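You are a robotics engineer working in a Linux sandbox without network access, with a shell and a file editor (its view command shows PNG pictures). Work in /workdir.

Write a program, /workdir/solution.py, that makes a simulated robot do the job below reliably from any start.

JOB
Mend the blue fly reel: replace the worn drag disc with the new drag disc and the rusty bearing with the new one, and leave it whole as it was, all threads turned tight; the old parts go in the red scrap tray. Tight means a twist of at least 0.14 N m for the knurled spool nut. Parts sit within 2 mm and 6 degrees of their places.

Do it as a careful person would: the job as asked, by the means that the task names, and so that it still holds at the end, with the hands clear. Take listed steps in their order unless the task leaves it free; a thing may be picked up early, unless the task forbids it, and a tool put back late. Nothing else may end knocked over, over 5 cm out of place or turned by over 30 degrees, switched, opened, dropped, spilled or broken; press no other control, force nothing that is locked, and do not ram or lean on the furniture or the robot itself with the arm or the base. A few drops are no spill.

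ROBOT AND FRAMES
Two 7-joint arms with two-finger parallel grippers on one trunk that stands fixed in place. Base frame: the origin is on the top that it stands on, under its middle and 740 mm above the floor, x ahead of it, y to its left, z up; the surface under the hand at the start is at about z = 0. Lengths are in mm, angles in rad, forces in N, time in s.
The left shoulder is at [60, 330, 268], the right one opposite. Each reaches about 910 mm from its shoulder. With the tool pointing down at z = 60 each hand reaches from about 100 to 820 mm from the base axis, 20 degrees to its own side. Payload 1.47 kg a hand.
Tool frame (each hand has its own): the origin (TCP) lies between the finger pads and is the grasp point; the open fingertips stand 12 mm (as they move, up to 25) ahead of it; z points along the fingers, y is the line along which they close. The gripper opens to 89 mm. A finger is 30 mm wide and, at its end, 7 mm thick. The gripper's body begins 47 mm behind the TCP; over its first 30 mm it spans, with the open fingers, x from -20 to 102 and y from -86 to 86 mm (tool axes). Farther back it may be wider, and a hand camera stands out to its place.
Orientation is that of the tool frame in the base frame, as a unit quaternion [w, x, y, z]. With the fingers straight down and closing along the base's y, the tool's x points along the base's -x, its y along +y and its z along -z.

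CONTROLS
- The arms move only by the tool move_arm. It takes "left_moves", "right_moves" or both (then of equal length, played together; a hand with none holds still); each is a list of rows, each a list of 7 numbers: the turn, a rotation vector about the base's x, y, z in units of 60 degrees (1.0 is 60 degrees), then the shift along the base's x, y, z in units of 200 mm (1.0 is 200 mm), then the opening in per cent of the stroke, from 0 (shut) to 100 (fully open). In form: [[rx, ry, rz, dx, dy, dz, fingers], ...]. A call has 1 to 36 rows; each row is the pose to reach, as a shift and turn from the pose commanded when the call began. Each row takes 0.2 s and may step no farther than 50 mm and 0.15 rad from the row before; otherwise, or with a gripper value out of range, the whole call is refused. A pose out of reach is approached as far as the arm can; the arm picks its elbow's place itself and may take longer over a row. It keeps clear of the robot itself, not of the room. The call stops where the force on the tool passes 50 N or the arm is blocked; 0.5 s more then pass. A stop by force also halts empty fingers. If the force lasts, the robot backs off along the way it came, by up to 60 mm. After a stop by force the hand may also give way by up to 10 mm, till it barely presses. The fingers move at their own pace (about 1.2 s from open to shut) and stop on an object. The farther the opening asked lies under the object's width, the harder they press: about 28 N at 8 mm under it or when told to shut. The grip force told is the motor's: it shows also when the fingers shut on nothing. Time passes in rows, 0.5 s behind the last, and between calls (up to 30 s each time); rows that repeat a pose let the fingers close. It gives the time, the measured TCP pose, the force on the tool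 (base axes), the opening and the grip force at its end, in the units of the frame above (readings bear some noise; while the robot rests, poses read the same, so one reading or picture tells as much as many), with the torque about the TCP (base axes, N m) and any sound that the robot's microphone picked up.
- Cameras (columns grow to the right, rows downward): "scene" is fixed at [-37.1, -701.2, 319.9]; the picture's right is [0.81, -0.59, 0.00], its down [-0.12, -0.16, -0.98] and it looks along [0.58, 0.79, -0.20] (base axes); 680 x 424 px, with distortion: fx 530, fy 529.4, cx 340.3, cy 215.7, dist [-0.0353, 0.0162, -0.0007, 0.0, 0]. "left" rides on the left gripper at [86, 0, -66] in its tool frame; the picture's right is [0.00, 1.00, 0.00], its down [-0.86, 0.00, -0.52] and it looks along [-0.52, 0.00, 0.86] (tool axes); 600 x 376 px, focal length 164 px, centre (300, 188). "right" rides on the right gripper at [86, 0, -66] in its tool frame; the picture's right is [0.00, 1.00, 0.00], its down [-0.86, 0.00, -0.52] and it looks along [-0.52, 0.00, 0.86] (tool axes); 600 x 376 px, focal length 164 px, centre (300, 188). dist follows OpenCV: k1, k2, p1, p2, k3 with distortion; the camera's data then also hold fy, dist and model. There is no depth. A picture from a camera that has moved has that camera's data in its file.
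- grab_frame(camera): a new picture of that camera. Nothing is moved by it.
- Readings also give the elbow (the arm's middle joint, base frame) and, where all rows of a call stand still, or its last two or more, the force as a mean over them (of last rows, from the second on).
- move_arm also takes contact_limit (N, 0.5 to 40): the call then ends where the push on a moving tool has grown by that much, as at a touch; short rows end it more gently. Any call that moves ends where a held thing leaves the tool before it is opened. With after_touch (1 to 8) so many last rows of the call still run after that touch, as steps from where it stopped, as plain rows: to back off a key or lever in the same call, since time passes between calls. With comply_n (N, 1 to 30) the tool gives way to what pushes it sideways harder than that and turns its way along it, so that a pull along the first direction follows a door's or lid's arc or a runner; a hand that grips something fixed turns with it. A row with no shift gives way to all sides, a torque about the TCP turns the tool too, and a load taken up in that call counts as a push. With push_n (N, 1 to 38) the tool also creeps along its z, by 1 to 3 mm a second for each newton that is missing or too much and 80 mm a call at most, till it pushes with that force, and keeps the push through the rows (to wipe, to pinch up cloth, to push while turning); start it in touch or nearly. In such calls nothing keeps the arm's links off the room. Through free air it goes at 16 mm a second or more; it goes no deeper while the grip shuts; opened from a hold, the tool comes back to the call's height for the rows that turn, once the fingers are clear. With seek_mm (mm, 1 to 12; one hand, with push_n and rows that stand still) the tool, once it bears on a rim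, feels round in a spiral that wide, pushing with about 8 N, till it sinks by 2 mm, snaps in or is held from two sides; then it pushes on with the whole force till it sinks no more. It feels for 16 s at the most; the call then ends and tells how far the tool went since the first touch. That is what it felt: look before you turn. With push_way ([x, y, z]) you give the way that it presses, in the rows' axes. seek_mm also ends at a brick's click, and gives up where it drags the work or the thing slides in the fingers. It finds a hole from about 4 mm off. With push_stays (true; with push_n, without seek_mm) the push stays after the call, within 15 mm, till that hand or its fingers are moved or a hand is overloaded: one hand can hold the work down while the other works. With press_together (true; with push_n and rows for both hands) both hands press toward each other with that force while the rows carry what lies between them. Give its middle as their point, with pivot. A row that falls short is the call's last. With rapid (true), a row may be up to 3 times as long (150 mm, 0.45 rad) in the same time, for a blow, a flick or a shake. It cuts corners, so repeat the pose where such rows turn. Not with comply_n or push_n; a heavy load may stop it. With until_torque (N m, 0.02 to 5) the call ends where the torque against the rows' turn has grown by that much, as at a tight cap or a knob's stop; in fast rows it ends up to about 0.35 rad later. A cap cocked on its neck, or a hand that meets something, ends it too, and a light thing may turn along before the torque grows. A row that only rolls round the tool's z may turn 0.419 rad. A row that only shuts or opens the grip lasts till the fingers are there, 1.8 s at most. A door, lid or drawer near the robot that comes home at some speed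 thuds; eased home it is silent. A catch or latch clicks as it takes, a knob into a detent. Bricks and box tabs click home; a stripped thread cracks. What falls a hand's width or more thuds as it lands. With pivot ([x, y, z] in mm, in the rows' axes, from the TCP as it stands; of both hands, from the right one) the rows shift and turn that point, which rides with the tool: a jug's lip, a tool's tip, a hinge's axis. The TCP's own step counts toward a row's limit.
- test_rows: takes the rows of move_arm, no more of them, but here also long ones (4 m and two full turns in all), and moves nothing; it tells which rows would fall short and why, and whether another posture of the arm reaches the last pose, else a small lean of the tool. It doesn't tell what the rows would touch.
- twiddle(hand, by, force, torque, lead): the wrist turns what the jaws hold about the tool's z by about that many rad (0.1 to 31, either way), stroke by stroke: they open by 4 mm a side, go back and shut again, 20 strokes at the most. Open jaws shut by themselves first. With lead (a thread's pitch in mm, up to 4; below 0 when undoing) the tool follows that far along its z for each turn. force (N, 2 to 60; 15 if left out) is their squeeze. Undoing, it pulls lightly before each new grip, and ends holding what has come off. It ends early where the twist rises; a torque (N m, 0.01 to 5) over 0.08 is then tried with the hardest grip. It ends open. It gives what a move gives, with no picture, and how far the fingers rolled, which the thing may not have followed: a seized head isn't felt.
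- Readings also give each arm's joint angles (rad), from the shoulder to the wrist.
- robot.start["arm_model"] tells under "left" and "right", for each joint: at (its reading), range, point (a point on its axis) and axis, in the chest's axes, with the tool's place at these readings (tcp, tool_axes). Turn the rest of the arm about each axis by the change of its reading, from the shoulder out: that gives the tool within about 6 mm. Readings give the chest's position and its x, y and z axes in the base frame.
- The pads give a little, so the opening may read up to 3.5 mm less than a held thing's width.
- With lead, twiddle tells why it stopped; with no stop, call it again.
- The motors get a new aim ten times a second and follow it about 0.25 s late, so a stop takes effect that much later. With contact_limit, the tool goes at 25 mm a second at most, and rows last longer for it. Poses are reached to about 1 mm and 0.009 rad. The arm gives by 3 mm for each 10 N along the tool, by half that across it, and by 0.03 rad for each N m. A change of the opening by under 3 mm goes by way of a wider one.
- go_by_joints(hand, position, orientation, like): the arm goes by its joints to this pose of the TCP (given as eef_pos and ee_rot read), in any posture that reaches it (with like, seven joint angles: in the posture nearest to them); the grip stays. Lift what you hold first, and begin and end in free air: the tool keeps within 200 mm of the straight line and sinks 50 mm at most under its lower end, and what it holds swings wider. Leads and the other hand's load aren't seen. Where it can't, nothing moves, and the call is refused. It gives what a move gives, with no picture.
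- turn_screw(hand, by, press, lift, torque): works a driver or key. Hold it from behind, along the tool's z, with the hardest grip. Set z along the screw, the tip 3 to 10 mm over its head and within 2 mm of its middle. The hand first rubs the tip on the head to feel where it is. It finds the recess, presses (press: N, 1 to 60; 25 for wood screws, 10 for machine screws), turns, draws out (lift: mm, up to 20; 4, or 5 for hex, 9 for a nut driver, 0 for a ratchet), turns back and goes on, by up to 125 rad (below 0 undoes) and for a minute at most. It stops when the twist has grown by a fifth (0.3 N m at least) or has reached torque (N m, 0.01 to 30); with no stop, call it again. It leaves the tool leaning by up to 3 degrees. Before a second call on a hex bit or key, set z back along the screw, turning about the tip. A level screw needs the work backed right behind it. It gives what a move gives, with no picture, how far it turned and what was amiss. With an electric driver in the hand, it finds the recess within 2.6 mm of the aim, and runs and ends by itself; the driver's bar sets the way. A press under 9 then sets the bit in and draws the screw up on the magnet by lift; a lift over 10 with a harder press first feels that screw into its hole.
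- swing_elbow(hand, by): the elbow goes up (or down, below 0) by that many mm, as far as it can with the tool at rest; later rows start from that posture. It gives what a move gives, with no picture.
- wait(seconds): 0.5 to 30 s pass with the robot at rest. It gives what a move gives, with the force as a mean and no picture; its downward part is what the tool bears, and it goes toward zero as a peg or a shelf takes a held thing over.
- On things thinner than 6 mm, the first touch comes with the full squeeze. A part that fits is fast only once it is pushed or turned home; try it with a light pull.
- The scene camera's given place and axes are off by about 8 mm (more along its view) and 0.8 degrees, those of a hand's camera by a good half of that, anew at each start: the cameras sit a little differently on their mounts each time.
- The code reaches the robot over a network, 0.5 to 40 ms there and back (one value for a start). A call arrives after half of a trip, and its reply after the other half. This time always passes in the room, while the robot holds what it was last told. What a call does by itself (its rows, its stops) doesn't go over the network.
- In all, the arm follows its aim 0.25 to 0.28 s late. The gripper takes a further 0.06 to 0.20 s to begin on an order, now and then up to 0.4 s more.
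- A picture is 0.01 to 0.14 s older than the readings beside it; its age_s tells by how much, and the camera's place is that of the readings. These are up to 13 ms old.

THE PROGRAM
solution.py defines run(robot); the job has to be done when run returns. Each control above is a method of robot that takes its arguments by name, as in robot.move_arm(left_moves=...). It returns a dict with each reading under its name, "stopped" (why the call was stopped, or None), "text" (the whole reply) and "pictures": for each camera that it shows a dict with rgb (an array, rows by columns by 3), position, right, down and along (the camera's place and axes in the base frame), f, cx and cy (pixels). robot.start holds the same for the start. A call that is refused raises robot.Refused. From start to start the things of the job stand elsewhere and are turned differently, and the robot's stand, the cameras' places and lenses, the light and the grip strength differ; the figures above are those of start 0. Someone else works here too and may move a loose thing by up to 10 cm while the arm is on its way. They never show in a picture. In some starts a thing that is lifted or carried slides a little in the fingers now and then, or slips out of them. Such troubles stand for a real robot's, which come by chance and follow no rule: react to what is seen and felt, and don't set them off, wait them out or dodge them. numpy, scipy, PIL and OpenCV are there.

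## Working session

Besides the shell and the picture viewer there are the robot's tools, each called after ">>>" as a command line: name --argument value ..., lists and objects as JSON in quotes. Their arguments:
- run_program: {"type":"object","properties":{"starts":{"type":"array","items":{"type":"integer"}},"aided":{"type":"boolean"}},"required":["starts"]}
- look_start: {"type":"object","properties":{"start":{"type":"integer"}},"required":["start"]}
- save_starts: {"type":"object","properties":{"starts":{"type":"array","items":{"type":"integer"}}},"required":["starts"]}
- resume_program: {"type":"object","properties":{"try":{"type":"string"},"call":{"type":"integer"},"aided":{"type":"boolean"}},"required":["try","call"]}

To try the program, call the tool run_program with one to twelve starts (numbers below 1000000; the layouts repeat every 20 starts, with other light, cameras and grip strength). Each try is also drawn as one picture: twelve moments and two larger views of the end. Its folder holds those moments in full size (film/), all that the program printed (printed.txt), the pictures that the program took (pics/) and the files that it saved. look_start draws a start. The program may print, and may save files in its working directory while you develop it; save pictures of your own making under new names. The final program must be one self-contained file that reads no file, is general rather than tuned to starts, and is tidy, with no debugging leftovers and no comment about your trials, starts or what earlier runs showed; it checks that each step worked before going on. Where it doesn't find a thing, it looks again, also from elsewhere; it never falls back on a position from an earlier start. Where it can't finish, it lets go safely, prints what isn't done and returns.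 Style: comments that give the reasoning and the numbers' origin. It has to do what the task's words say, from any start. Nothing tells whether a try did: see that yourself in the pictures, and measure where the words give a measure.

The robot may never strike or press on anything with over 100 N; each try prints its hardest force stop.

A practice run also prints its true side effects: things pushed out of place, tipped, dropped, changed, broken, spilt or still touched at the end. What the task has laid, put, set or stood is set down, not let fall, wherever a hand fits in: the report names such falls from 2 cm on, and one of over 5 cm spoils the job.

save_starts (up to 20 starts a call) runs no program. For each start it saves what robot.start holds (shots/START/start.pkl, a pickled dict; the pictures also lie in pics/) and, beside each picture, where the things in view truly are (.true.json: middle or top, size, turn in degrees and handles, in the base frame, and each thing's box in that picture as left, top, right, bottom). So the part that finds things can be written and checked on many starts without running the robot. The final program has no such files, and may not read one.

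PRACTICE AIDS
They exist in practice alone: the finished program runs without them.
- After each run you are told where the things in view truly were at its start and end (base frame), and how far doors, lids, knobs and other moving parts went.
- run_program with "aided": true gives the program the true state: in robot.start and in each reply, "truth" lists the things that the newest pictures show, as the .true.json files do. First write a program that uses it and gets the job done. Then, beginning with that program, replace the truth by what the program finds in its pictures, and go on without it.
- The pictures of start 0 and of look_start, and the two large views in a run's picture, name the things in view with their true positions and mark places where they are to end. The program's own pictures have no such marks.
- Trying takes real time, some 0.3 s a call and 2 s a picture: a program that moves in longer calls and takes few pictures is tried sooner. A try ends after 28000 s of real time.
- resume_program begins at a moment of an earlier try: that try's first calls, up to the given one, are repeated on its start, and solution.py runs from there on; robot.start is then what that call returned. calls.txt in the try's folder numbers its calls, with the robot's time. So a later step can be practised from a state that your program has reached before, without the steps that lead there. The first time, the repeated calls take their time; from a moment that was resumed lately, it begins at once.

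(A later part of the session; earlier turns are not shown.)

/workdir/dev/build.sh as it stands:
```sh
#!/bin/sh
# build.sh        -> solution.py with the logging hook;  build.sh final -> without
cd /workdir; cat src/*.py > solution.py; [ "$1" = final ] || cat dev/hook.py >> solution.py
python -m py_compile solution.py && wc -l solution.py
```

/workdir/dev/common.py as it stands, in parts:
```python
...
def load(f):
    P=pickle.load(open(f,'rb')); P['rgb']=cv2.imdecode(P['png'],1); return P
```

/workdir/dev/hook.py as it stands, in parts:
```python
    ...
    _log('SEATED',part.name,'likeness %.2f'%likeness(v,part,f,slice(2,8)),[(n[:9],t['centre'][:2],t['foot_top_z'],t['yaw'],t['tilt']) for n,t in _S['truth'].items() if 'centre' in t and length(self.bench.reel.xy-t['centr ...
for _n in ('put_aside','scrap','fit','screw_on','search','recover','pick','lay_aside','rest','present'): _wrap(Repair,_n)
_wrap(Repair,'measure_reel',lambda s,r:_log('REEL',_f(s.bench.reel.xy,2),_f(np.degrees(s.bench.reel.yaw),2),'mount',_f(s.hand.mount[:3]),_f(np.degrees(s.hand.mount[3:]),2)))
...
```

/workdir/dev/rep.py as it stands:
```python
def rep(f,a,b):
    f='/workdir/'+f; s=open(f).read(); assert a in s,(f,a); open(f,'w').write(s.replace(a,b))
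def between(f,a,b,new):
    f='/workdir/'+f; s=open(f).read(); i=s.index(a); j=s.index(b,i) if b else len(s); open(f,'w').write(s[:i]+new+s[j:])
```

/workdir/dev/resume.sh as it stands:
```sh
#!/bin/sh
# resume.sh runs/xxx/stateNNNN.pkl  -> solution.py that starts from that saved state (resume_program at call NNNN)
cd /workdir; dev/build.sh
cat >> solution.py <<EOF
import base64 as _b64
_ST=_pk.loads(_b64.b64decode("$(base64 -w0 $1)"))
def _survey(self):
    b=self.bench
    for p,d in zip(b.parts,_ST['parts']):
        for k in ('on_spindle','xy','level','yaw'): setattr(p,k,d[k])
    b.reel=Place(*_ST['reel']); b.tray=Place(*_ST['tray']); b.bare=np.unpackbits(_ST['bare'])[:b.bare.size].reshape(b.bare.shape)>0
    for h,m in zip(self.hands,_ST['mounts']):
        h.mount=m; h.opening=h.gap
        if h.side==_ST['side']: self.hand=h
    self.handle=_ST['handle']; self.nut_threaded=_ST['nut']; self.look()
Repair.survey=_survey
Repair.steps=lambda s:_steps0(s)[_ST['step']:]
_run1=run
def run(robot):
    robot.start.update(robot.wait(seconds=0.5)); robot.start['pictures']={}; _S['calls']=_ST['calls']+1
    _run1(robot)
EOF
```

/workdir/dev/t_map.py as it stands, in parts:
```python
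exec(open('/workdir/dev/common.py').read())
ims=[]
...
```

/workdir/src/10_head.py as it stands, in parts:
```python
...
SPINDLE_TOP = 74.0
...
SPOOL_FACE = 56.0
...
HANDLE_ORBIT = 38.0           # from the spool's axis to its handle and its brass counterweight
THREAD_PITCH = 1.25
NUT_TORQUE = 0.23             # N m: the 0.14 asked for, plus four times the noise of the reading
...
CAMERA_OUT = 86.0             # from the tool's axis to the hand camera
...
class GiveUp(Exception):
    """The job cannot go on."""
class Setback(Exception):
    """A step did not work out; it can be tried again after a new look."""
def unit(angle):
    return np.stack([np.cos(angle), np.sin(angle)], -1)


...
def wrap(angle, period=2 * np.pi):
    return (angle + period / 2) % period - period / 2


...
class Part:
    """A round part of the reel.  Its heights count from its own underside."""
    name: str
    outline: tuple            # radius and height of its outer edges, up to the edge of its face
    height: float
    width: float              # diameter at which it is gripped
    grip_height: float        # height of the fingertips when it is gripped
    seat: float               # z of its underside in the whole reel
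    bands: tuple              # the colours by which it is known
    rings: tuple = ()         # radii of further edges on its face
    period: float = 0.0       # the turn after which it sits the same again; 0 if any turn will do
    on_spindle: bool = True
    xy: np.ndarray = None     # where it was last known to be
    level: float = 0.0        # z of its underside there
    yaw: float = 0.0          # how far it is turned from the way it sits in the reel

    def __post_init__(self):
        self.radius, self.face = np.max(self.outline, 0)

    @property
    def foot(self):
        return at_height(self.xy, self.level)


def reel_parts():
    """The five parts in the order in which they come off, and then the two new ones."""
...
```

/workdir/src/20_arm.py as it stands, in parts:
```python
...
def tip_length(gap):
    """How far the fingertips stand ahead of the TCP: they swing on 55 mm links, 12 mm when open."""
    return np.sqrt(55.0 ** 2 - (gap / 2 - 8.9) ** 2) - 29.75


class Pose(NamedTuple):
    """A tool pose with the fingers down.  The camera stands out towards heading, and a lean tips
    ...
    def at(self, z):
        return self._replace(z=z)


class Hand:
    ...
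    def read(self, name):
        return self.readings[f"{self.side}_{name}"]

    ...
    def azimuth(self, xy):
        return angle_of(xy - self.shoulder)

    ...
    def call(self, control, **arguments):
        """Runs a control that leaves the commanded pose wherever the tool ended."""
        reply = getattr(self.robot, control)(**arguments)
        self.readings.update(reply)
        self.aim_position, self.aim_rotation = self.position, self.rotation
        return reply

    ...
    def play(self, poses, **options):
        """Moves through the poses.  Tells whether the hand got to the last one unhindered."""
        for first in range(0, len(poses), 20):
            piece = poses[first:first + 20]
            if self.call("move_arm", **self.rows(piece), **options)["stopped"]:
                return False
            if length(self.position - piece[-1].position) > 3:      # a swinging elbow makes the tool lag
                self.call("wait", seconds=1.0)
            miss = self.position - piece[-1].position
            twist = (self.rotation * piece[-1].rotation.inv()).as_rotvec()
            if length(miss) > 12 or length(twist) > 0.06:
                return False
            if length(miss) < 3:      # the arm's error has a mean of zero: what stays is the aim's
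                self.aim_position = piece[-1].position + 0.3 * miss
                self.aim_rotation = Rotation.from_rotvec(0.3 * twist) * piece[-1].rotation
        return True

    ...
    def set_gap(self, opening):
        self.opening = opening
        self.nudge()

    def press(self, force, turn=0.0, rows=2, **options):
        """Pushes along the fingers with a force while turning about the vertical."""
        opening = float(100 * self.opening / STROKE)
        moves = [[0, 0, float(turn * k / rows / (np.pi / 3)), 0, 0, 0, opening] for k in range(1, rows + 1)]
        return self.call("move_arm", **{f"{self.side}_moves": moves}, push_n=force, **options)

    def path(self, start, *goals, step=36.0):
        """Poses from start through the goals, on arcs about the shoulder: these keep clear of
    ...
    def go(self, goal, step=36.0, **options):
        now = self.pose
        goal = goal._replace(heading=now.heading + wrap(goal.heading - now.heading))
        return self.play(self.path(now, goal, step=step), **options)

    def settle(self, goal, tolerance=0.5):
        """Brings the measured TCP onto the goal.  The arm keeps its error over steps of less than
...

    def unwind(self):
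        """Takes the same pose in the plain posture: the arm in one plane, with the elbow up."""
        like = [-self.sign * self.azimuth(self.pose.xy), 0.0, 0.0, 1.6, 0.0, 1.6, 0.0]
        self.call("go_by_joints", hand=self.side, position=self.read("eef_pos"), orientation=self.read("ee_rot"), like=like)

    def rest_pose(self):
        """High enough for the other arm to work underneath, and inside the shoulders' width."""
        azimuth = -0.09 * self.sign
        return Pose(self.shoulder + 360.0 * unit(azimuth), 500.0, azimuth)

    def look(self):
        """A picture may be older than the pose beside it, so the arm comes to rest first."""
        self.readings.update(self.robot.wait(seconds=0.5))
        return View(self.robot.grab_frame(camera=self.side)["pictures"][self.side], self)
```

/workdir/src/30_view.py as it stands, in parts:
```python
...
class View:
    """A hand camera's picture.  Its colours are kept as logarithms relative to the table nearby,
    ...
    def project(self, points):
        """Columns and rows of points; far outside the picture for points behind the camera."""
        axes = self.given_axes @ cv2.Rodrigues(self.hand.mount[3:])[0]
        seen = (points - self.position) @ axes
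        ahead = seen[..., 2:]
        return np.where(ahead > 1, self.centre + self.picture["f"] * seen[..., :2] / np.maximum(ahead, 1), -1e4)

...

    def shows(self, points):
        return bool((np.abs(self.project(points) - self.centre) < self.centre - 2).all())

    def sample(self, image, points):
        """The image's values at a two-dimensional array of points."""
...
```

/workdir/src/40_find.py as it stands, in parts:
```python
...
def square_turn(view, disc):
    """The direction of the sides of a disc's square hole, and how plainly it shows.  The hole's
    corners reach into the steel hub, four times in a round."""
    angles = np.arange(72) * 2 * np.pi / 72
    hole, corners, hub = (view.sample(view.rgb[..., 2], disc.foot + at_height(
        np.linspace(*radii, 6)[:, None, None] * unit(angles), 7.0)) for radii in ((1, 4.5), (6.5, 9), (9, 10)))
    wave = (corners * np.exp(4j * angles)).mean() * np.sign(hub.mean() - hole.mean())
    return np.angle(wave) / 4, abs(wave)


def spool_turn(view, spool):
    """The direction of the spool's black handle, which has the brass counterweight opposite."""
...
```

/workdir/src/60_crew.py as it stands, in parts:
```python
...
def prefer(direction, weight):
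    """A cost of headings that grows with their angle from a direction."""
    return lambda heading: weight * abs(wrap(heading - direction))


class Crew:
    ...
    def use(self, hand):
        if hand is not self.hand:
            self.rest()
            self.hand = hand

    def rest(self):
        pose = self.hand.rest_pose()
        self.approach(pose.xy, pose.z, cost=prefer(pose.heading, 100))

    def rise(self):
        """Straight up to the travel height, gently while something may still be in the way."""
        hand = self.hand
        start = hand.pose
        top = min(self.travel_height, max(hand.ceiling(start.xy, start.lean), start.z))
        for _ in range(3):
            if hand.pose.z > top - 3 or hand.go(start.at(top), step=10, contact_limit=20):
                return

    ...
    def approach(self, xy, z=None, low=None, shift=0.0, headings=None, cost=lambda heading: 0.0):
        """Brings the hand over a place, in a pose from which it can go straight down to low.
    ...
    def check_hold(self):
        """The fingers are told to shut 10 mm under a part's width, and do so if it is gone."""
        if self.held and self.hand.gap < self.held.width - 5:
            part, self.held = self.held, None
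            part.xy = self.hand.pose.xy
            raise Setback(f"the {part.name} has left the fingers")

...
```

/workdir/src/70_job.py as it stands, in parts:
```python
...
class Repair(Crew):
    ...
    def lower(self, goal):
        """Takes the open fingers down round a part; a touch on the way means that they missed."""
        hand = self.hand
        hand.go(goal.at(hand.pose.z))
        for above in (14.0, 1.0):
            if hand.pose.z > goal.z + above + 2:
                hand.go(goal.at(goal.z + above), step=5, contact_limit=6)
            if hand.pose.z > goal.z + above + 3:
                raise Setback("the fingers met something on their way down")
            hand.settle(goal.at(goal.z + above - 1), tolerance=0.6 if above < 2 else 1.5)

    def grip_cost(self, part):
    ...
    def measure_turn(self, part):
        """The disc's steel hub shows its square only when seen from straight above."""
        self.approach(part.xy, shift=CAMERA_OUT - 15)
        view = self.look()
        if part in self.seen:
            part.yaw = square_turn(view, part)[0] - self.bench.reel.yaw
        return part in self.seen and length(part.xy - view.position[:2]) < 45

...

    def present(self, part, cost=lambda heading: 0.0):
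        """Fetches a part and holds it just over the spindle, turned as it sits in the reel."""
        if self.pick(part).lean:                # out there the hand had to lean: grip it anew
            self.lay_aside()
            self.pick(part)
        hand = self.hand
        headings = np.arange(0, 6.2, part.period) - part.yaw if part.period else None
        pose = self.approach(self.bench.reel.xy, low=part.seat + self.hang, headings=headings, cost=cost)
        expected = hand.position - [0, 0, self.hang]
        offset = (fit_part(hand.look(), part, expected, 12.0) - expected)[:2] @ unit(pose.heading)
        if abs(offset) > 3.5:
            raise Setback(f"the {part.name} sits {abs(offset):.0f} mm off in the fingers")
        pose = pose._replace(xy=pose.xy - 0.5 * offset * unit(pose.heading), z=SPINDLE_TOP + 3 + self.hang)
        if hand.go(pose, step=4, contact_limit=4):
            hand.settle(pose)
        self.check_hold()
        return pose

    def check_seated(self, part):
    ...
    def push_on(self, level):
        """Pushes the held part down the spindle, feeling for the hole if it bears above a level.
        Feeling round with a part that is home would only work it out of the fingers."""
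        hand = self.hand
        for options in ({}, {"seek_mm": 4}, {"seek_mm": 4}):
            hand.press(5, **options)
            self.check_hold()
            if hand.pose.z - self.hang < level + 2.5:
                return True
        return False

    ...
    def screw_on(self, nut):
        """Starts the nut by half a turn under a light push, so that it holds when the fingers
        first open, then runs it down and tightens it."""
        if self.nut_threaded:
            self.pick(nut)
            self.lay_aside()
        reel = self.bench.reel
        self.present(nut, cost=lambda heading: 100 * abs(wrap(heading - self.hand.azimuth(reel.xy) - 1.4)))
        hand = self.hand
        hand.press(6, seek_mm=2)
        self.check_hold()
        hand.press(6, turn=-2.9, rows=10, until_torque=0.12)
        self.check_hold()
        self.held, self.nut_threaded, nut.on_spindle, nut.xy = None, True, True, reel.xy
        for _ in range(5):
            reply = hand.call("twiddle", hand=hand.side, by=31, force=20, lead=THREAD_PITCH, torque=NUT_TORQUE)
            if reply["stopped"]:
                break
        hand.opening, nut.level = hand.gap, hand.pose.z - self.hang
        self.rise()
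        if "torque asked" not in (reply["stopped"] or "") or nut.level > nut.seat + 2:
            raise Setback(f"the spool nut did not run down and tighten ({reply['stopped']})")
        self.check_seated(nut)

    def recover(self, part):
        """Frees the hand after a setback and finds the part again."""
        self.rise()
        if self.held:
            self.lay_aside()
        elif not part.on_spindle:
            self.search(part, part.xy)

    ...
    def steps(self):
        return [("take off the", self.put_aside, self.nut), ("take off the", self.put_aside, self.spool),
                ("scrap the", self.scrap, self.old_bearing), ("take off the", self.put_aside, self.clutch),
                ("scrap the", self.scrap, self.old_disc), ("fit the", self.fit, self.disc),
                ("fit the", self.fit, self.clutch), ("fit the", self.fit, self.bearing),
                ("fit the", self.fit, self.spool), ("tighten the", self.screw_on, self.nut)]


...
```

```bash
cd /workdir; dev/seg 013_start3 45 130 200 | grep -v 'PIC\|sees' | cut -c1-210 | head -90
```

```text
[46 142]   . r n20 [148.7, -1.2, 331.7] h137 F [1.1, 0.6, 0.1] g 88.8 el [77, -423, 551] j [1.6, -0.5, -0.2, -1] 
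[48 148]   . r n20 [146.8, 0.3, 329.9] h2 F [0.3, -0.3, -0.5] g 88.8 el [14, -406, 553] j [1.1, -0.5, 0.1, 1.2] 
[49 151]   . r n13 [148.6, 2, 114.9] h-45 F [0.1, -0.5, -0.2] g 88.8 el [32, -337, 564] j [1, -0.3, 0.4, 2] 
[51 152] REEL [147.78, -0.47] 0.26 mount [-0.4, -0.9, -1.7] [0.03, -0.68, -0.33]
[52 155]   . r n1 [148.5, 1.8, 114.7] h-45 F [0.8, -0.3, 0.2] g 36.2 el [30, -341, 564] j [1, -0.3, 0.4, 2] 
[54 160]   . r n20 [62.1, -190, 114.8] h70 F [-0.1, 0.7, -1.2] g 36.2 el [70, -533, 483] j [1.6, -0.9, -0.1, 0.3] 
[55 161]   . r n4 [56.5, -208.2, 116.2] h90 F [-0.2, -0.2, 0] g 36.2 el [96, -537, 475] j [1.7, -1, -0.1, 0.1] 
[58 163]   . r n1 [57, -208.9, 116.2] h90 F [0.1, -0.2, 0.1] g 36.2 el [97, -541, 478] j [1.7, -1, -0.1, 0.1] 
[59 167]   . r n15 contact=6 [57.7, -207.7, 45.2] h90 F [0.1, 0.7, 0.1] g 36.2 el [120, -471, 523] j [1.8, -0.7, -0.4, 0.2] 
[60 168]   . r n1 [56.9, -208.2, 43.3] h90 F [0.5, -0.2, -0.2] g 36.2 el [125, -469, 525] j [1.9, -0.7, -0.4, 0.2] 
[61 169]   . r n3 contact=6 [57.2, -208, 31.9] h90 F [0.2, 0, 0.7] g 36.2 el [157, -454, 521] j [2, -0.7, -0.7, 0.4] 
[62 169]   . r n1 [57.3, -209, 29.5] h90 F [0.6, 0.3, -0.7] g 36.2 el [162, -452, 524] j [2.1, -0.7, -0.7, 0.4] 
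[63 170]   . r n1 [57.3, -208.9, 29.6] h90 F [0.2, 0, 0.2] g 36.2 el [162, -452, 524] j [2.1, -0.7, -0.7, 0.4] 
[64 171]   . r n1 [57.3, -208.9, 29.6] h90 F [0.1, 0, -0.8] g 36.2 el [162, -452, 524] j [2.1, -0.7, -0.7, 0.4] 
[65 171]   . r n1 [57.2, -208.2, 29.9] h90 F [0, 0.1, -0.5] g 36.2 el [163, -447, 520] j [2.1, -0.7, -0.7, 0.4] 
[66 173]   . r n1 [57.2, -208.6, 29.6] h90 F [0.5, 0.2, 0.6] g 21.4 el [166, -448, 521] j [2.1, -0.7, -0.7, 0.4] 
[67 177]   . r n10 contact=20 [56.3, -209.8, 119] h90 F [-0.3, 0.2, -1.4] g 21.4 el [194, -527, 450] j [2.1, -1.1, -0.5, 0.4] 
[67 177] LEAN -18.0
[69 178] LAY_ASIDE right
[71 181]   . r n13 [247.5, 134.4, 117.2] h75 F [0.5, 0, 0.2] g 21.4 el [23, -123, 476] j [1.9, 0.7, -0.9, -0.4] 
[73 186]   . r n17 contact=4 [243.5, 135.7, 37.9] h75 F [-0.4, -0.5, -0.3] g 21.4 el [22, -95, 448] j [1.9, 0.8, -0.8, -0.5] 
[75 190]   . r n10 contact=3 [245.3, 135, 29.7] h75 F [0.1, -0.3, 0.3] g 21.4 el [26, -94, 445] j [1.9, 0.8, -0.8, -0.5] STOP 7: contact; the commanded pose now lies on the row's line, as far along as
[76 191]   . r n1 [245.2, 135.1, 29.6] h75 F [0, 0.6, 0.2] g 29.0 el [26, -94, 445] j [1.9, 0.8, -0.8, -0.5] 
[77 195]   . r n9 contact=20 [243.6, 135.6, 115.5] h75 F [-0.1, -0.8, 0.1] g 29.0 el [28, -121, 475] j [1.9, 0.7, -0.9, -0.4] 
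[81 202]   . r n20 [11.7, -175.2, 330.2] h120 F [0.5, 0.1, 0.7] g 29.0 el [241, -457, 469] j [2.5, -1, -0.3, 0.2] 
[82 204]   . r n6 [10.8, -178.2, 114] h120 F [-0.7, 0.4, 0] g 29.0 el [239, -469, 459] j [2.4, -1, -0.5, 0.2] 
[82 204] OK (12, -176) -10.0 119.99999999999999
[84 205]   . r n5 [55.7, -206.1, 114.6] h91 F [-0.4, 1.3, -1] g 29.0 el [201, -521, 452] j [2.1, -1.1, -0.6, 0.4] 
[84 205] OK (57, -206) -18.0 91.38591785081219
[86 207]   . r n7 [150.3, -246.5, 115.5] h45 F [0.6, 0.5, 0] g 29.0 el [87, -577, 436] j [1.5, -1.1, -0.8, 0.6] 
[87 209] OK (150, -250) -22.0 45.00000000000001
     test x28 meet the robot's body;  another posture)
     test x4 meet the robot's body;  no clear posture)
[119 209] the right hand cannot get to [ 160. -330.]
[121 212]   . r n12 [-1.9, -232.7, 113.4] h121 F [0.1, 0.5, 0] g 29.0 el [234, -439, 481] j [2.5, -0.9, -0.4, 0.3] 
[122 214] OK (0, -230) -22.0 120.96375653207352
[124 226]   . r n20 contact=6 [165.5, -367.3, 116.6] h-13 F [0.1, 0, 0.2] g 29.0 el [-142, -532, 352] j [0.6, -1.4, -1, 0.7] 
[126 232]   . r n7 contact=6 [100.9, -427, 115.4] h-60 F [-0.5, -0.2, 0.1] g 29.0 el [-236, -347, 294] j [-0.1, -1.6, -1.1, 0.9] 
[127 234] OK (100, -430) -22.0 -60.000000000000036
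[127 234] END cpu 16
```

```bash
cd /workdir; for r in 012_start5 012_start7 012_start13 012_start19 012_start38; do echo == $r; n=$(grep -n 'SCREW_ON' runs/$r/log.txt | tail -1 | cut -d: -f1); tail -n +$n runs/$r/log.txt | grep -B2 'push_n\|twiddle' | grep -v '^--' | sed -E 's/el \[[^]]*\]//; s/move_arm //; s/stopped in row/STOP/; s/; the commanded pose is now the measured one//' | cut -c1-230; grep 'HELD' runs/$r/log.txt | tail -1; done
```

```text
== 012_start5
[301 661] PIC v031 present HELD true offset [-0.7, 0.6] dz -0.5 tilt 0 yaw -59.0
[302 662]   . r right_m=4 contact=4 [297.9, -0.1, 105.5] h135 F [1.1, 0.1, -0.3] g 27.1  
[303 679]   . r right_m=2 push_n=6 seek_mm=2 [297.3, 0.5, 101.4] h134 F [-4.1, -1.8, 9.6] g 26.8   the right tool went since the first touch: [-0.4, 0.1, -1.4]
[304 682]   . r right_m=10 push_n=6 until_t=0.12 [298.7, -0.2, 100.7] h-31 F [0.7, 0.0, 3.7] g 26.8  
[305 743]   . twiddle r by=31 force=20 lead=1.25 torque=0.23 [298.1, -0.1, 97.8] h-101 F [0.4, 0.2, -0.4] g 41.4   fingers rolled: 16.93 strokes: 6
[306 804]   . twiddle r by=31 force=20 lead=1.25 torque=0.23 [297.7, -0.4, 95.3] h-101 F [-0.6, -0.3, 0.0] g 41.4   fingers rolled: 15.708 strokes: 6
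[307 828]   . twiddle r by=31 force=20 lead=1.25 torque=0.23 [297.9, -0.5, 94.9] h13 F [0.1, 0.5, -0.8] g 41.4  the twist at the wrist rose to the torque asked for fingers rolled: 1.92 strokes: 3
[301 661] PIC v031 present HELD true offset [-0.7, 0.6] dz -0.5 tilt 0 yaw -59.0
== 012_start7
[298 674] PIC v032 present HELD true offset [-0.8, -0.4] dz -0.4 tilt 0 yaw -61.0
[299 676]   . l left_mo=4 contact=4 [499.2, 47.6, 105.2] h45 F [-0.5, 0.4, 0.1] g 26.9  
[300 684]   . l left_mo=2 push_n=6 seek_mm=2 [499.8, 47.5, 101.4] h45 F [0.1, 0.0, 0.0] g 27.2  STOP 2 (left hand): it sank and bears again, or is held from two sides the left tool went since the first touch: [0.1, 0.0, -0.8]
[301 687]   . l left_mo=10 push_n=6 until_t=0.12 [499.8, 48.1, 101.0] h-122 F [-2.7, 3.7, 5.7] g 26.7  
[302 749]   . twiddle l by=31 force=20 lead=1.25 torque=0.23 [499.9, 48.0, 97.9] h138 F [-0.2, -0.2, 0.1] g 41.3   fingers rolled: 17.453 strokes: 7
[303 810]   . twiddle l by=31 force=20 lead=1.25 torque=0.23 [500.0, 47.2, 95.4] h137 F [0.5, 0.1, 0.0] g 41.3   fingers rolled: 15.708 strokes: 6
[304 834]   . twiddle l by=31 force=20 lead=1.25 torque=0.23 [499.9, 47.7, 95.3] h-81 F [0.6, -0.4, 0.2] g 41.7  the twist at the wrist rose to the torque asked for fingers rolled: 1.501 strokes: 3
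[298 674] PIC v032 present HELD true offset [-0.8, -0.4] dz -0.4 tilt 0 yaw -61.0
== 012_start13
[309 671] PIC v030 present HELD true offset [-0.3, -0.3] dz 0.1 tilt 0 yaw 29.0
[310 673]   . l left_mo=4 contact=4 [247.3, -149.9, 105.4] h15 F [0.5, 0.1, 0.2] g 27.1  
[311 690]   . l left_mo=2 push_n=6 seek_mm=2 [247.8, -149.7, 101.1] h14 F [0.5, 0.5, 4.2] g 27.1   the left tool went since the first touch: [0.0, 0.3, -1.2]
[312 693]   . l left_mo=10 push_n=6 until_t=0.12 [247.8, -149.8, 100.7] h-151 F [-0.3, -1.4, 6.1] g 26.8  
[313 756]   . twiddle l by=31 force=20 lead=1.25 torque=0.23 [247.6, -150.1, 98.6] h99 F [-0.2, -0.3, -0.9] g 41.2   fingers rolled: 17.628 strokes: 7
[314 817]   . twiddle l by=31 force=20 lead=1.25 torque=0.23 [247.9, -150.2, 95.8] h98 F [-0.2, -0.2, 0.4] g 41.2   fingers rolled: 15.708 strokes: 6
[315 840]   . twiddle l by=31 force=20 lead=1.25 torque=0.23 [247.9, -149.7, 95.3] h-172 F [0.8, 0.0, -0.1] g 41.9  the twist at the wrist rose to the torque asked for fingers rolled: 1.484 strokes: 3
[309 671] PIC v030 present HELD true offset [-0.3, -0.3] dz 0.1 tilt 0 yaw 29.0
== 012_start19
[268 612]   . l left_mo=1 [247.7, -151.1, 106.0] h15 F [0.0, 0.4, -0.2] g 26.8  
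[269 614]   . l left_mo=1 [247.2, -150.3, 105.3] h15 F [1.3, 0.2, -0.7] g 27.1  
[270 626]   . l left_mo=2 push_n=6 seek_mm=2 [247.6, -150.3, 102.0] h15 F [-1.0, 0.3, -0.3] g 26.6  STOP 2 (left hand): it sank and bears again, or is held from two sides the left tool went since the first touch: [0.4, -0.3, -0.5]
[271 628]   . l left_mo=10 push_n=6 until_t=0.12 [248.5, -149.8, 101.6] h-152 F [0.2, 3.9, 3.9] g 26.6  
[272 692]   . twiddle l by=31 force=20 lead=1.25 torque=0.23 [248.1, -150.6, 99.1] h98 F [0.9, 0.4, -0.1] g 41.3   fingers rolled: 17.628 strokes: 7
[273 754]   . twiddle l by=31 force=20 lead=1.25 torque=0.23 [248.1, -150.2, 96.5] h97 F [-0.1, 1.2, 0.6] g 41.3   fingers rolled: 15.708 strokes: 6
[274 777]   . twiddle l by=31 force=20 lead=1.25 torque=0.23 [248.6, -150.1, 95.9] h177 F [0.4, -0.2, 0.1] g 41.3  the twist at the wrist rose to the torque asked for fingers rolled: 1.484 strokes: 3
[261 606] PIC v027 present HELD true offset [-0.8, 0.2] dz -0.3 tilt 1 yaw 30.0
== 012_start38
[312 721]   . r right_m=4 contact=4 [198.2, 49.2, 104.1] h150 F [-0.1, -0.3, -1.3] g 27.4  
[313 722]   . r right_m=1 [197.5, 50.5, 104.2] h150 F [0.1, 0.5, 0.1] g 27.4  
[314 729]   . r right_m=2 push_n=6 seek_mm=2 [197.5, 50.1, 99.9] h150 F [-0.4, 0.4, -0.3] g 26.8  STOP 2 (right hand): it sank and bears again, or is held from two sides the right tool went since the first touch: [-0.2, -0.2, -0.9
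[315 732]   . r right_m=10 push_n=6 until_t=0.12 [198.4, 50.2, 99.2] h-16 F [2.0, -3.7, 8.7] g 26.8  
[316 794]   . twiddle r by=31 force=20 lead=1.25 torque=0.23 [198.1, 50.5, 96.3] h-76 F [0.0, 0.2, 0.4] g 41.3   fingers rolled: 16.755 strokes: 6
[317 855]   . twiddle r by=31 force=20 lead=1.25 torque=0.23 [198.2, 50.8, 92.8] h-77 F [0.6, -0.2, 0.4] g 41.3   fingers rolled: 15.708 strokes: 6
[318 879]   . twiddle r by=31 force=20 lead=1.25 torque=0.23 [198.5, 50.2, 92.2] h32 F [-0.2, -0.6, 1.0] g 41.3  the twist at the wrist rose to the torque asked for fingers rolled: 1.92 strokes: 3
[311 720] PIC v029 present HELD true offset [-0.4, -0.7] dz 0.1 tilt 0 yaw 30.0
```

```bash
cd /workdir; cat dev/rep.py; sed -n '/^def _expn/,$p' solution.py | head -50
```

```text
def rep(f,a,b):
    f='/workdir/'+f; s=open(f).read(); assert a in s,(f,a); open(f,'w').write(s.replace(a,b))
def between(f,a,b,new):
    f='/workdir/'+f; s=open(f).read(); i=s.index(a); j=s.index(b,i) if b else len(s); open(f,'w').write(s[:i]+new+s[j:])
def _expn(robot):
    robot.start.update(robot.wait(seconds=0.5)); robot.start['pictures']={}
    rp=Repair(robot); h=rp.hand; h.opening=h.gap; c=np.array([198.,50]); rp.bench.reel=Place(c,0.0)
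    def yaws():
        h.look(); _log('YAWS',[(n[:9],t['yaw']) for n,t in _S['truth'].items() if 'spool' in n or 'clutch' in n]); return np.radians(_S['truth']['reel spool']['yaw'])
    def tq(): 
        r=[robot.wait(seconds=0.5)['right_wrist_torque'][2] for _ in range(4)]; return '%.3f'%np.mean(r)
    y=yaws(); rp.spool.xy,rp.spool.level=c,28.
    h.mount=np.array(MOUNT38); a=spool_turn(h.look(),rp.spool); _log('handle',np.degrees(a))
    # grip the handle and swing it
    h.set_gap(26); p=Pose(c+38*unit(a),115,a+(np.pi if abs(wrap(a-h.azimuth(c)))>2 else 0)); h.go(p); p=h.pose._replace(xy=p.xy,lean=0.0); h.go(p.at(93),step=3,contact_limit=4); h.set_gap(12.5)
    h.play([Pose(c+38*unit(a+d),93,p.heading+d) for d in np.radians(np.linspace(-2,-19,9))],contact_limit=3)
    h.set_gap(26); h.go(h.pose.at(115)); h.go(h.pose._replace(xy=c)); yaws()
    # torque of the nut
    h.set_gap(36); p=Pose(c,115,h.azimuth(c)); h.go(p); rp.lower(p.at(94.5)); _log('T0',tq()); h.set_gap(18); _log('T0',tq())
    for d in (1,2,3,4,6,8,10,13,16,20):
        h.go(p._replace(z=94.5,heading=p.heading+np.radians(d))); _log('T',d,tq())
    yaws()
MOUNT38=[*[-2.8, -3.1, -0.8],*np.radians([0.12, -0.09, -0.44])]
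def _run0(robot):
    c=robot.start['clock']
    (_exp3 if c<1 else _expw if c<700 else _expn)(robot)
```

```bash
cd /workdir; cat > /tmp/e.py <<'EOF'
import sys; sys.path.insert(0,'/workdir/dev')
from rep import *
# arm wind-up
between('src/20_arm.py','    @property\n    def wound','    def unwind','''    @property
    def winding(self):
        """How far the shoulder's two upright joints have crept round against each other."""
        return abs(self.read("joint angles")[2])

''')
rep('src/60_crew.py','''        if hand is not self.hand:
            self.rest()
            self.hand = hand

    def rest(self):
        pose = self.hand.rest_pose()
        self.approach(pose.xy, pose.z, cost=prefer(pose.heading, 100))
''','''        if hand is not self.hand or hand.winding > 1.7:
            self.rest()
            self.hand = hand

    def rest(self):
        """Parks the working hand.  Up there the arm has room to take its plain posture again."""
        pose = self.hand.rest_pose()
        self.approach(pose.xy, pose.z, cost=prefer(pose.heading, 100))
        if self.hand.winding > 0.75:
            self.hand.unwind()
''')
rep('src/30_view.py','''    def shows(self, points):
        return bool((np.abs(self.project(points) - self.centre) < self.centre - 2).all())

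''','')
rep('src/40_find.py','''    """The direction of the sides of a disc's square hole, and how plainly it shows.  The hole's
    corners reach into the steel hub, four times in a round."""''','''    """The direction of the sides of a disc's square hole.  The hole's corners reach into the
    steel hub, four times in a round."""''')
rep('src/40_find.py','return np.angle(wave) / 4, abs(wave)','return np.angle(wave) / 4')
rep('src/70_job.py','square_turn(view, part)[0]','square_turn(view, part)')
rep('src/70_job.py','''            if hand.pose.z > goal.z + above + 2:
                hand.go(goal.at(goal.z + above), step=5, contact_limit=6)
            if hand.pose.z > goal.z + above + 3:
                raise Setback("the fingers met something on their way down")
            hand.settle(goal.at(goal.z + above - 1), tolerance=0.6 if above < 2 else 1.5)
''','''            z = goal.z + above
            if hand.pose.z > z + 2 and not hand.go(goal.at(z), step=5, contact_limit=6) and hand.pose.z > z + 3:
                raise Setback("the fingers met something on their way down")
            hand.settle(goal.at(z - 1), tolerance=0.6 if above < 2 else 1.5)
''')
rep('src/70_job.py','''        for options in ({}, {"seek_mm": 4}, {"seek_mm": 4}):
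            hand.press(5, **options)
''','''        rows = int(hand.pose.z - self.hang - level) // 3 + 5        # in free air it creeps 3 mm a row
        for options in ({"rows": rows}, {"seek_mm": 4}, {"seek_mm": 4}):
            hand.press(5, **options)
''')
between('src/70_job.py','        reel = self.bench.reel\n        self.present(nut','    def recover','''        self.present(nut, wrist=1.4)
        hand = self.hand
        hand.press(6, seek_mm=2)
        self.check_hold()
        hand.press(6, turn=-2.9, rows=10, until_torque=0.12)
        self.check_hold()
        self.held, self.nut_threaded = None, True
        nut.on_spindle, nut.xy, nut.level = True, self.bench.reel.xy, SPINDLE_TOP - 1
        hand.set_gap(nut.width + 8)
        for _ in range(5):
            # The fingers are kept high on the nut, or they would push the spool's handle round.
            hand.settle(hand.pose._replace(xy=nut.xy, z=nut.level + 3.7 + tip_length(nut.width)))
            reply = hand.call("twiddle", hand=hand.side, by=31, force=20, lead=THREAD_PITCH, torque=NUT_TORQUE)
            hand.opening = hand.gap
            nut.level = max(nut.level - THREAD_PITCH * reply["fingers rolled"] / (2 * np.pi), nut.seat)
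            if reply["stopped"]:
                break
        self.rise()
        if "torque asked" not in (reply["stopped"] or "") or nut.level > nut.seat + 1.5:
            raise Setback(f"the spool nut did not run down and tighten ({reply['stopped']})")
        self.check_seated(nut)

    def turn_back(self, spool):
        """The spool runs free, so if it has been turned, its handle is led back loosely."""
        hand = self.hand
        for _ in range(3):
            self.approach(spool.xy, shift=CAMERA_OUT - 15)
            now = spool_turn(self.look(), spool)
            error = wrap(now - self.handle)
            if abs(error) < np.radians(4):
                return
            hand.set_gap(HANDLE_WIDTH + 14)
            z = SPOOL_FACE + 12 + tip_length(HANDLE_WIDTH)
            pose = self.approach(spool.xy + HANDLE_ORBIT * unit(now), low=z, headings=(now, now + np.pi))
            self.lower(pose.at(z))
            hand.set_gap(HANDLE_WIDTH)
            turns = np.linspace(0, -np.clip(error, -1.2, 1.2), int(abs(error) / 0.05) + 2)[1:]
            hand.play([Pose(spool.xy + HANDLE_ORBIT * unit(now + turn), z, pose.heading + turn) for turn in turns],
                      contact_limit=4)
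            hand.set_gap(HANDLE_WIDTH + 14)
        raise GiveUp("the spool's handle does not stay where it stood")

''')
rep('src/70_job.py','''    def present(self, part, cost=lambda heading: 0.0):
        """Fetches a part and holds it just over the spindle, turned as it sits in the reel."""''','''    def present(self, part, wrist=None):
        """Fetches a part and holds it just over the spindle, turned as it sits in the reel, or
        with the wrist wound back by a given angle."""''')
rep('src/70_job.py','''        hand = self.hand
        headings = np.arange(0, 6.2, part.period) - part.yaw if part.period else None
        pose = self.approach(self.bench.reel.xy, low=part.seat + self.hang, headings=headings, cost=cost)
''','''        hand, xy = self.hand, self.bench.reel.xy
        headings = np.arange(0, 6.2, part.period) - part.yaw if part.period else None
        cost = prefer(hand.azimuth(xy) + (wrist or 0), 100 if wrist else 0)
        pose = self.approach(xy, low=part.seat + self.hang, headings=headings, cost=cost)
''')
rep('src/70_job.py','''("tighten the", self.screw_on, self.nut)]''','''("tighten the", self.screw_on, self.nut),
                ("turn back the", self.turn_back, self.spool)]''')
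rep('src/10_head.py','THREAD_PITCH = 1.25','HANDLE_WIDTH = 12.0\nTHREAD_PITCH = 1.25')
EOF
python /tmp/e.py; sed -i "s/'rest','present'/'rest','present','turn_back'/" dev/hook.py; dev/build.sh; grep -n 'shows\|square_turn' dev/*.py | head; python - <<'EOF'
import pickle
s=pickle.load(open('/workdir/shots/0/start.pkl','rb'))
print([ (j['range']) for j in s['arm_model']['left']['joints']] if 'joints' in s['arm_model']['left'] else s['arm_model']['left'].keys())
EOF
grep -rh "fingers rolled" dev/*.py runs/00[4-8]*/printed.txt | head -3 | cut -c1-300
```

```text
1362 solution.py
dev/t_close.py:13:        if not v.shows(foot+at_height(part.radius*rays(8),part.face)) or length(d[:2])>1.1*d[2]: continue
dev/t_col.py:14:        if not v.shows(pts) or v.project(pts)[:,1].max()>(150 if P['held'] else 215): continue
dev/t_data.py:18:            if t and length(v.position[:2]-t['centre'][:2])<1.0*v.position[2] and v.shows(np.array(t['centre'])+at_height(p.radius*rays(8),p.height/2)) and not (P['held'] and length(v.project(np.array(t['centre']))-[300,200])<70): good[p.name].append((max(ok,default=0),nm,int(v.position[2])))
dev/t_start.py:20:                        part.xy=foot[:2]; a,s=square_turn(v,part); out+=f" sq{np.degrees(wrap(a-np.radians(tt['yaw']),np.pi/2)):.0f}/{s:.0f}"
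dict_keys(['at', 'range', 'point', 'axis', 'slides', 'tcp', 'tool_axes'])
      > fingers rolled: -16.232
      > fingers rolled: -3.142
fingers rolled: -3.142
```

```bash
cd /workdir; cat >> dev/common.py <<'EOF'
def _shows(self, points): return bool((np.abs(self.project(points) - self.centre) < self.centre - 2).all())
View.shows=_shows
EOF
head -12 dev/common.py; ls runs/012_start38/state*; python - <<'EOF'
import pickle
s=pickle.load(open('/workdir/shots/0/start.pkl','rb'))
print(s['arm_model']['left']['range'])
EOF
```

```text
import sys,pickle,glob,types,json,os,time
from PIL import Image
exec(''.join(open(f).read() for f in sorted(glob.glob('/workdir/src/*.py'))))
np.set_printoptions(suppress=True,linewidth=200,precision=2)
def tr(T,name):
    for t in T or []:
        if name==t['name']: return t
def sheet(ims,cols,out):
    H=max(i.shape[0] for i in ims); W=max(i.shape[1] for i in ims)
    ims=[np.pad(i,((0,H-i.shape[0]),(0,W-i.shape[1]),(0,0))) for i in ims]
    while len(ims)%cols: ims.append(ims[0]*0)
    Image.fromarray(np.vstack([np.hstack(ims[i:i+cols]) for i in range(0,len(ims),cols)]).astype(np.uint8)).save(out)
runs/012_start38/state0043.pkl
runs/012_start38/state0064.pkl
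runs/012_start38/state0086.pkl
runs/012_start38/state0116.pkl
runs/012_start38/state0151.pkl
runs/012_start38/state0179.pkl
runs/012_start38/state0215.pkl
runs/012_start38/state0242.pkl
runs/012_start38/state0268.pkl
runs/012_start38/state0296.pkl
[[-3.05433, 3.05433], [-2.02458, 2.05949], [-3.05433, 3.05433], [-0.05236, 3.15905], [-3.05433, 3.05433], [-1.65806, 3.10669], [-3.05433, 3.05433]]
```

```bash
cd /workdir; dev/resume.sh runs/012_start38/state0296.pkl; cat >> solution.py <<'EOF'
_ST['handle']+=0.5
EOF
```

```text
1362 solution.py
```

>>> resume_program --try "012_start38" --call 296 --aided true

```text
start 38: the program ran to its end; ended at 924 s after 61 calls; force stops 0; side effects: none; picture: runs/016_start38/film.png
truly, at the start (base frame, mm): new drag disc middle [30.0, -135.0, 5.0], turned 3.0 degrees; new bearing middle [215.0, -99.0, 4.0], turned -77.0 degrees; reel spool middle [198.0, 50.0, 52.0], turned -90.0 degrees; knurled spool nut middle [198.0, 50.0, 72.0], turned -90.0 degrees; red scrap tray top [298.0, 350.0, 4.0], turned -93.0 degrees; reel leaflet middle [446.0, -48.0, 133.0], turned -101.0 degrees; scrap tray middle [298.0, 350.0, 11.0], turned -93.0 degrees
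truly, at the end (base frame, mm): new bearing middle [198.0, 50.0, 49.0], turned -66.0 degrees; reel spool middle [198.0, 50.0, 52.0], turned -61.0 degrees; knurled spool nut middle [198.0, 50.0, 72.0], turned 11.0 degrees; worn drag disc middle [299.0, 367.0, 9.0], turned -75.0 degrees; rusty bearing middle [294.0, 317.0, 8.0], turned -76.0 degrees; red scrap tray top [298.0, 350.0, 4.0], turned -93.0 degrees
The reel is mended and the old parts are in the tray.
```

```bash
cd /workdir; dev/seg 016_start38 314 360 170 | sed -E 's/el \[[^]]*\] j \[[^]]*\]//' | grep -v sees
```

```text
[314 724] PIC v003 present HELD true offset [-0.9, 0.4] dz -0.4 tilt 0 yaw 20.0
[315 726]   . r n4 contact=4 [197.7, 50.1, 105.6] h150 F [0.2, -0.4, 0.1] g 27.6  
[316 726]   . r n1 [198.4, 48.8, 106.6] h150 F [-0.2, 0.4, -0.1] g 27.6  
[317 727]   . r n1 [198.5, 49.7, 106.5] h150 F [-0.6, 0, -0.3] g 27.6  
[318 734]   . r n2 push_n=6 seek_mm=2 [198.6, 49.3, 103.1] h150 F [-0.8, 0.6, 0.8] g 27.2  STOP 2: it sank and bears again, or is 
[319 737]   . r n10 push_n=6 until_t=0.12 [197.2, 50.6, 102.5] h-17 F [-2.3, 0.8, 4.9] g 27.2  
[320 738]   . r n1 [197.2, 50.6, 102.4] h-17 F [0, 0.1, -0.9] g 36.3  
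[321 739]   . r n1 [199.5, 49.2, 99.5] h-17 F [-0.1, -0.7, 0.3] g 36.3  
[322 740]   . r n1 [198, 49.8, 101.6] h-17 F [0.4, 0.4, 0.3] g 36.3  
[323 802]   . twiddle r by=31 force=20 lead=1.25 torque=0.23 [198.5, 50.1, 97.9] h-77 F [-0.2, 0, -0.2] g 41.2   fingers rolled: 16
[324 802]   . r n1 [198.4, 50.1, 97.9] h-77 F [-0.2, -0.4, 0.3] g 41.2  
[325 803]   . r n1 [198.5, 50.1, 97.9] h-77 F [-0.5, 0.5, 0.6] g 41.2  
[326 804]   . r n1 [197.3, 49.2, 97.8] h-77 F [0.1, -0.1, 0.7] g 41.2  
[327 805]   . r n1 [198.4, 50.1, 98.8] h-77 F [0.9, 0, 0.3] g 41.2  
[328 806]   . r n1 [198.2, 50, 98.6] h-77 F [-0.9, 0.2, -0.8] g 41.2  
[329 867]   . twiddle r by=31 force=20 lead=1.25 torque=0.23 [198, 50.8, 95.2] h-77 F [-0.2, 0.5, -0.8] g 41.2   fingers rolled: 15
[330 867]   . r n1 [198.1, 49.8, 95.4] h-77 F [0.1, -0.8, -0.2] g 41.2  
[331 892]   . twiddle r by=31 force=20 lead=1.25 torque=0.23 [199, 50.6, 94.9] h23 F [1.2, 0.2, 0.1] g 41.6  the twist at the wrist
[332 893]   . r n3 contact=20 [199.1, 51.4, 115] h23 F [-0.4, 0.5, 1.3] g 41.6  
[332 893] CHECK_SEATED right spool nut
[333 895]   . r n1 [198.8, 50.5, 114.9] h23 F [-0.5, 0.3, 0.5] g 88.8  
[335 896] SEATED spool nut likeness 0.93 [('new drag ', [198, 50], [25, 34], 0, 0), ('new beari', [198, 50], [45, 52], -76, 0), ('reel spoo', [198, 50], [28, 76], -89, 0)
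[335 896] STEP spool cpu 2
[335 896] TURN_BACK right spool
[337 898]   . r n3 [136.3, 12.8, 116.1] h30 F [0.6, 0.7, 0.1] g 88.8  
[340 901]   . r n1 [136.6, 12.9, 115.9] h30 F [-0.1, 0.7, -0.3] g 25.6  
[342 904]   . r n10 [196.5, 87.8, 115.7] h92 F [0, -0.1, -0.2] g 25.6  
[343 904]   . r n1 [196.1, 87.8, 115.6] h92 F [0.7, 0, 0.1] g 25.6  
[344 906]   . r n2 contact=6 [197.2, 86.9, 106.9] h92 F [-0.7, -0.1, 0] g 25.6  
[345 907]   . r n3 contact=6 [196.1, 87.8, 94.2] h92 F [0.1, 0.1, 0] g 25.6  
[346 907]   . r n1 [196.5, 87.5, 92.9] h92 F [0.9, 0.5, 0] g 25.6  
[347 909]   . r n1 [196.5, 87.5, 92.8] h92 F [0.5, 0.2, 0.1] g 11.7  
[348 911]   . r n10 contact=4 [178.6, 83.5, 92.5] h119 F [-0.3, 0.7, -0.4] g 12.1  
[349 912]   . r n1 [178.7, 83.6, 92.4] h119 F [-0.1, -0.7, -0.5] g 25.8  
[350 914]   . r n3 contact=20 [177.3, 83.2, 115.3] h119 F [1.3, -0.2, -0.2] g 26.0  
[352 915]   . r n4 [232.6, -12.2, 113.4] h120 F [0.3, 0.1, 0.5] g 25.6  
[354 916] REST right
[356 921]   . r n20 [367.5, -139.6, 501.2] h59 F [-0.3, -0.1, -0.6] g 25.9  
[357 924]   . r n9 [418.9, -298, 500.2] h5 F [-0.4, -0.2, -0.4] g 25.7  
[357 924] END cpu 3
```

```bash
cd /workdir; dev/build.sh
```

```text
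1362 solution.py
```

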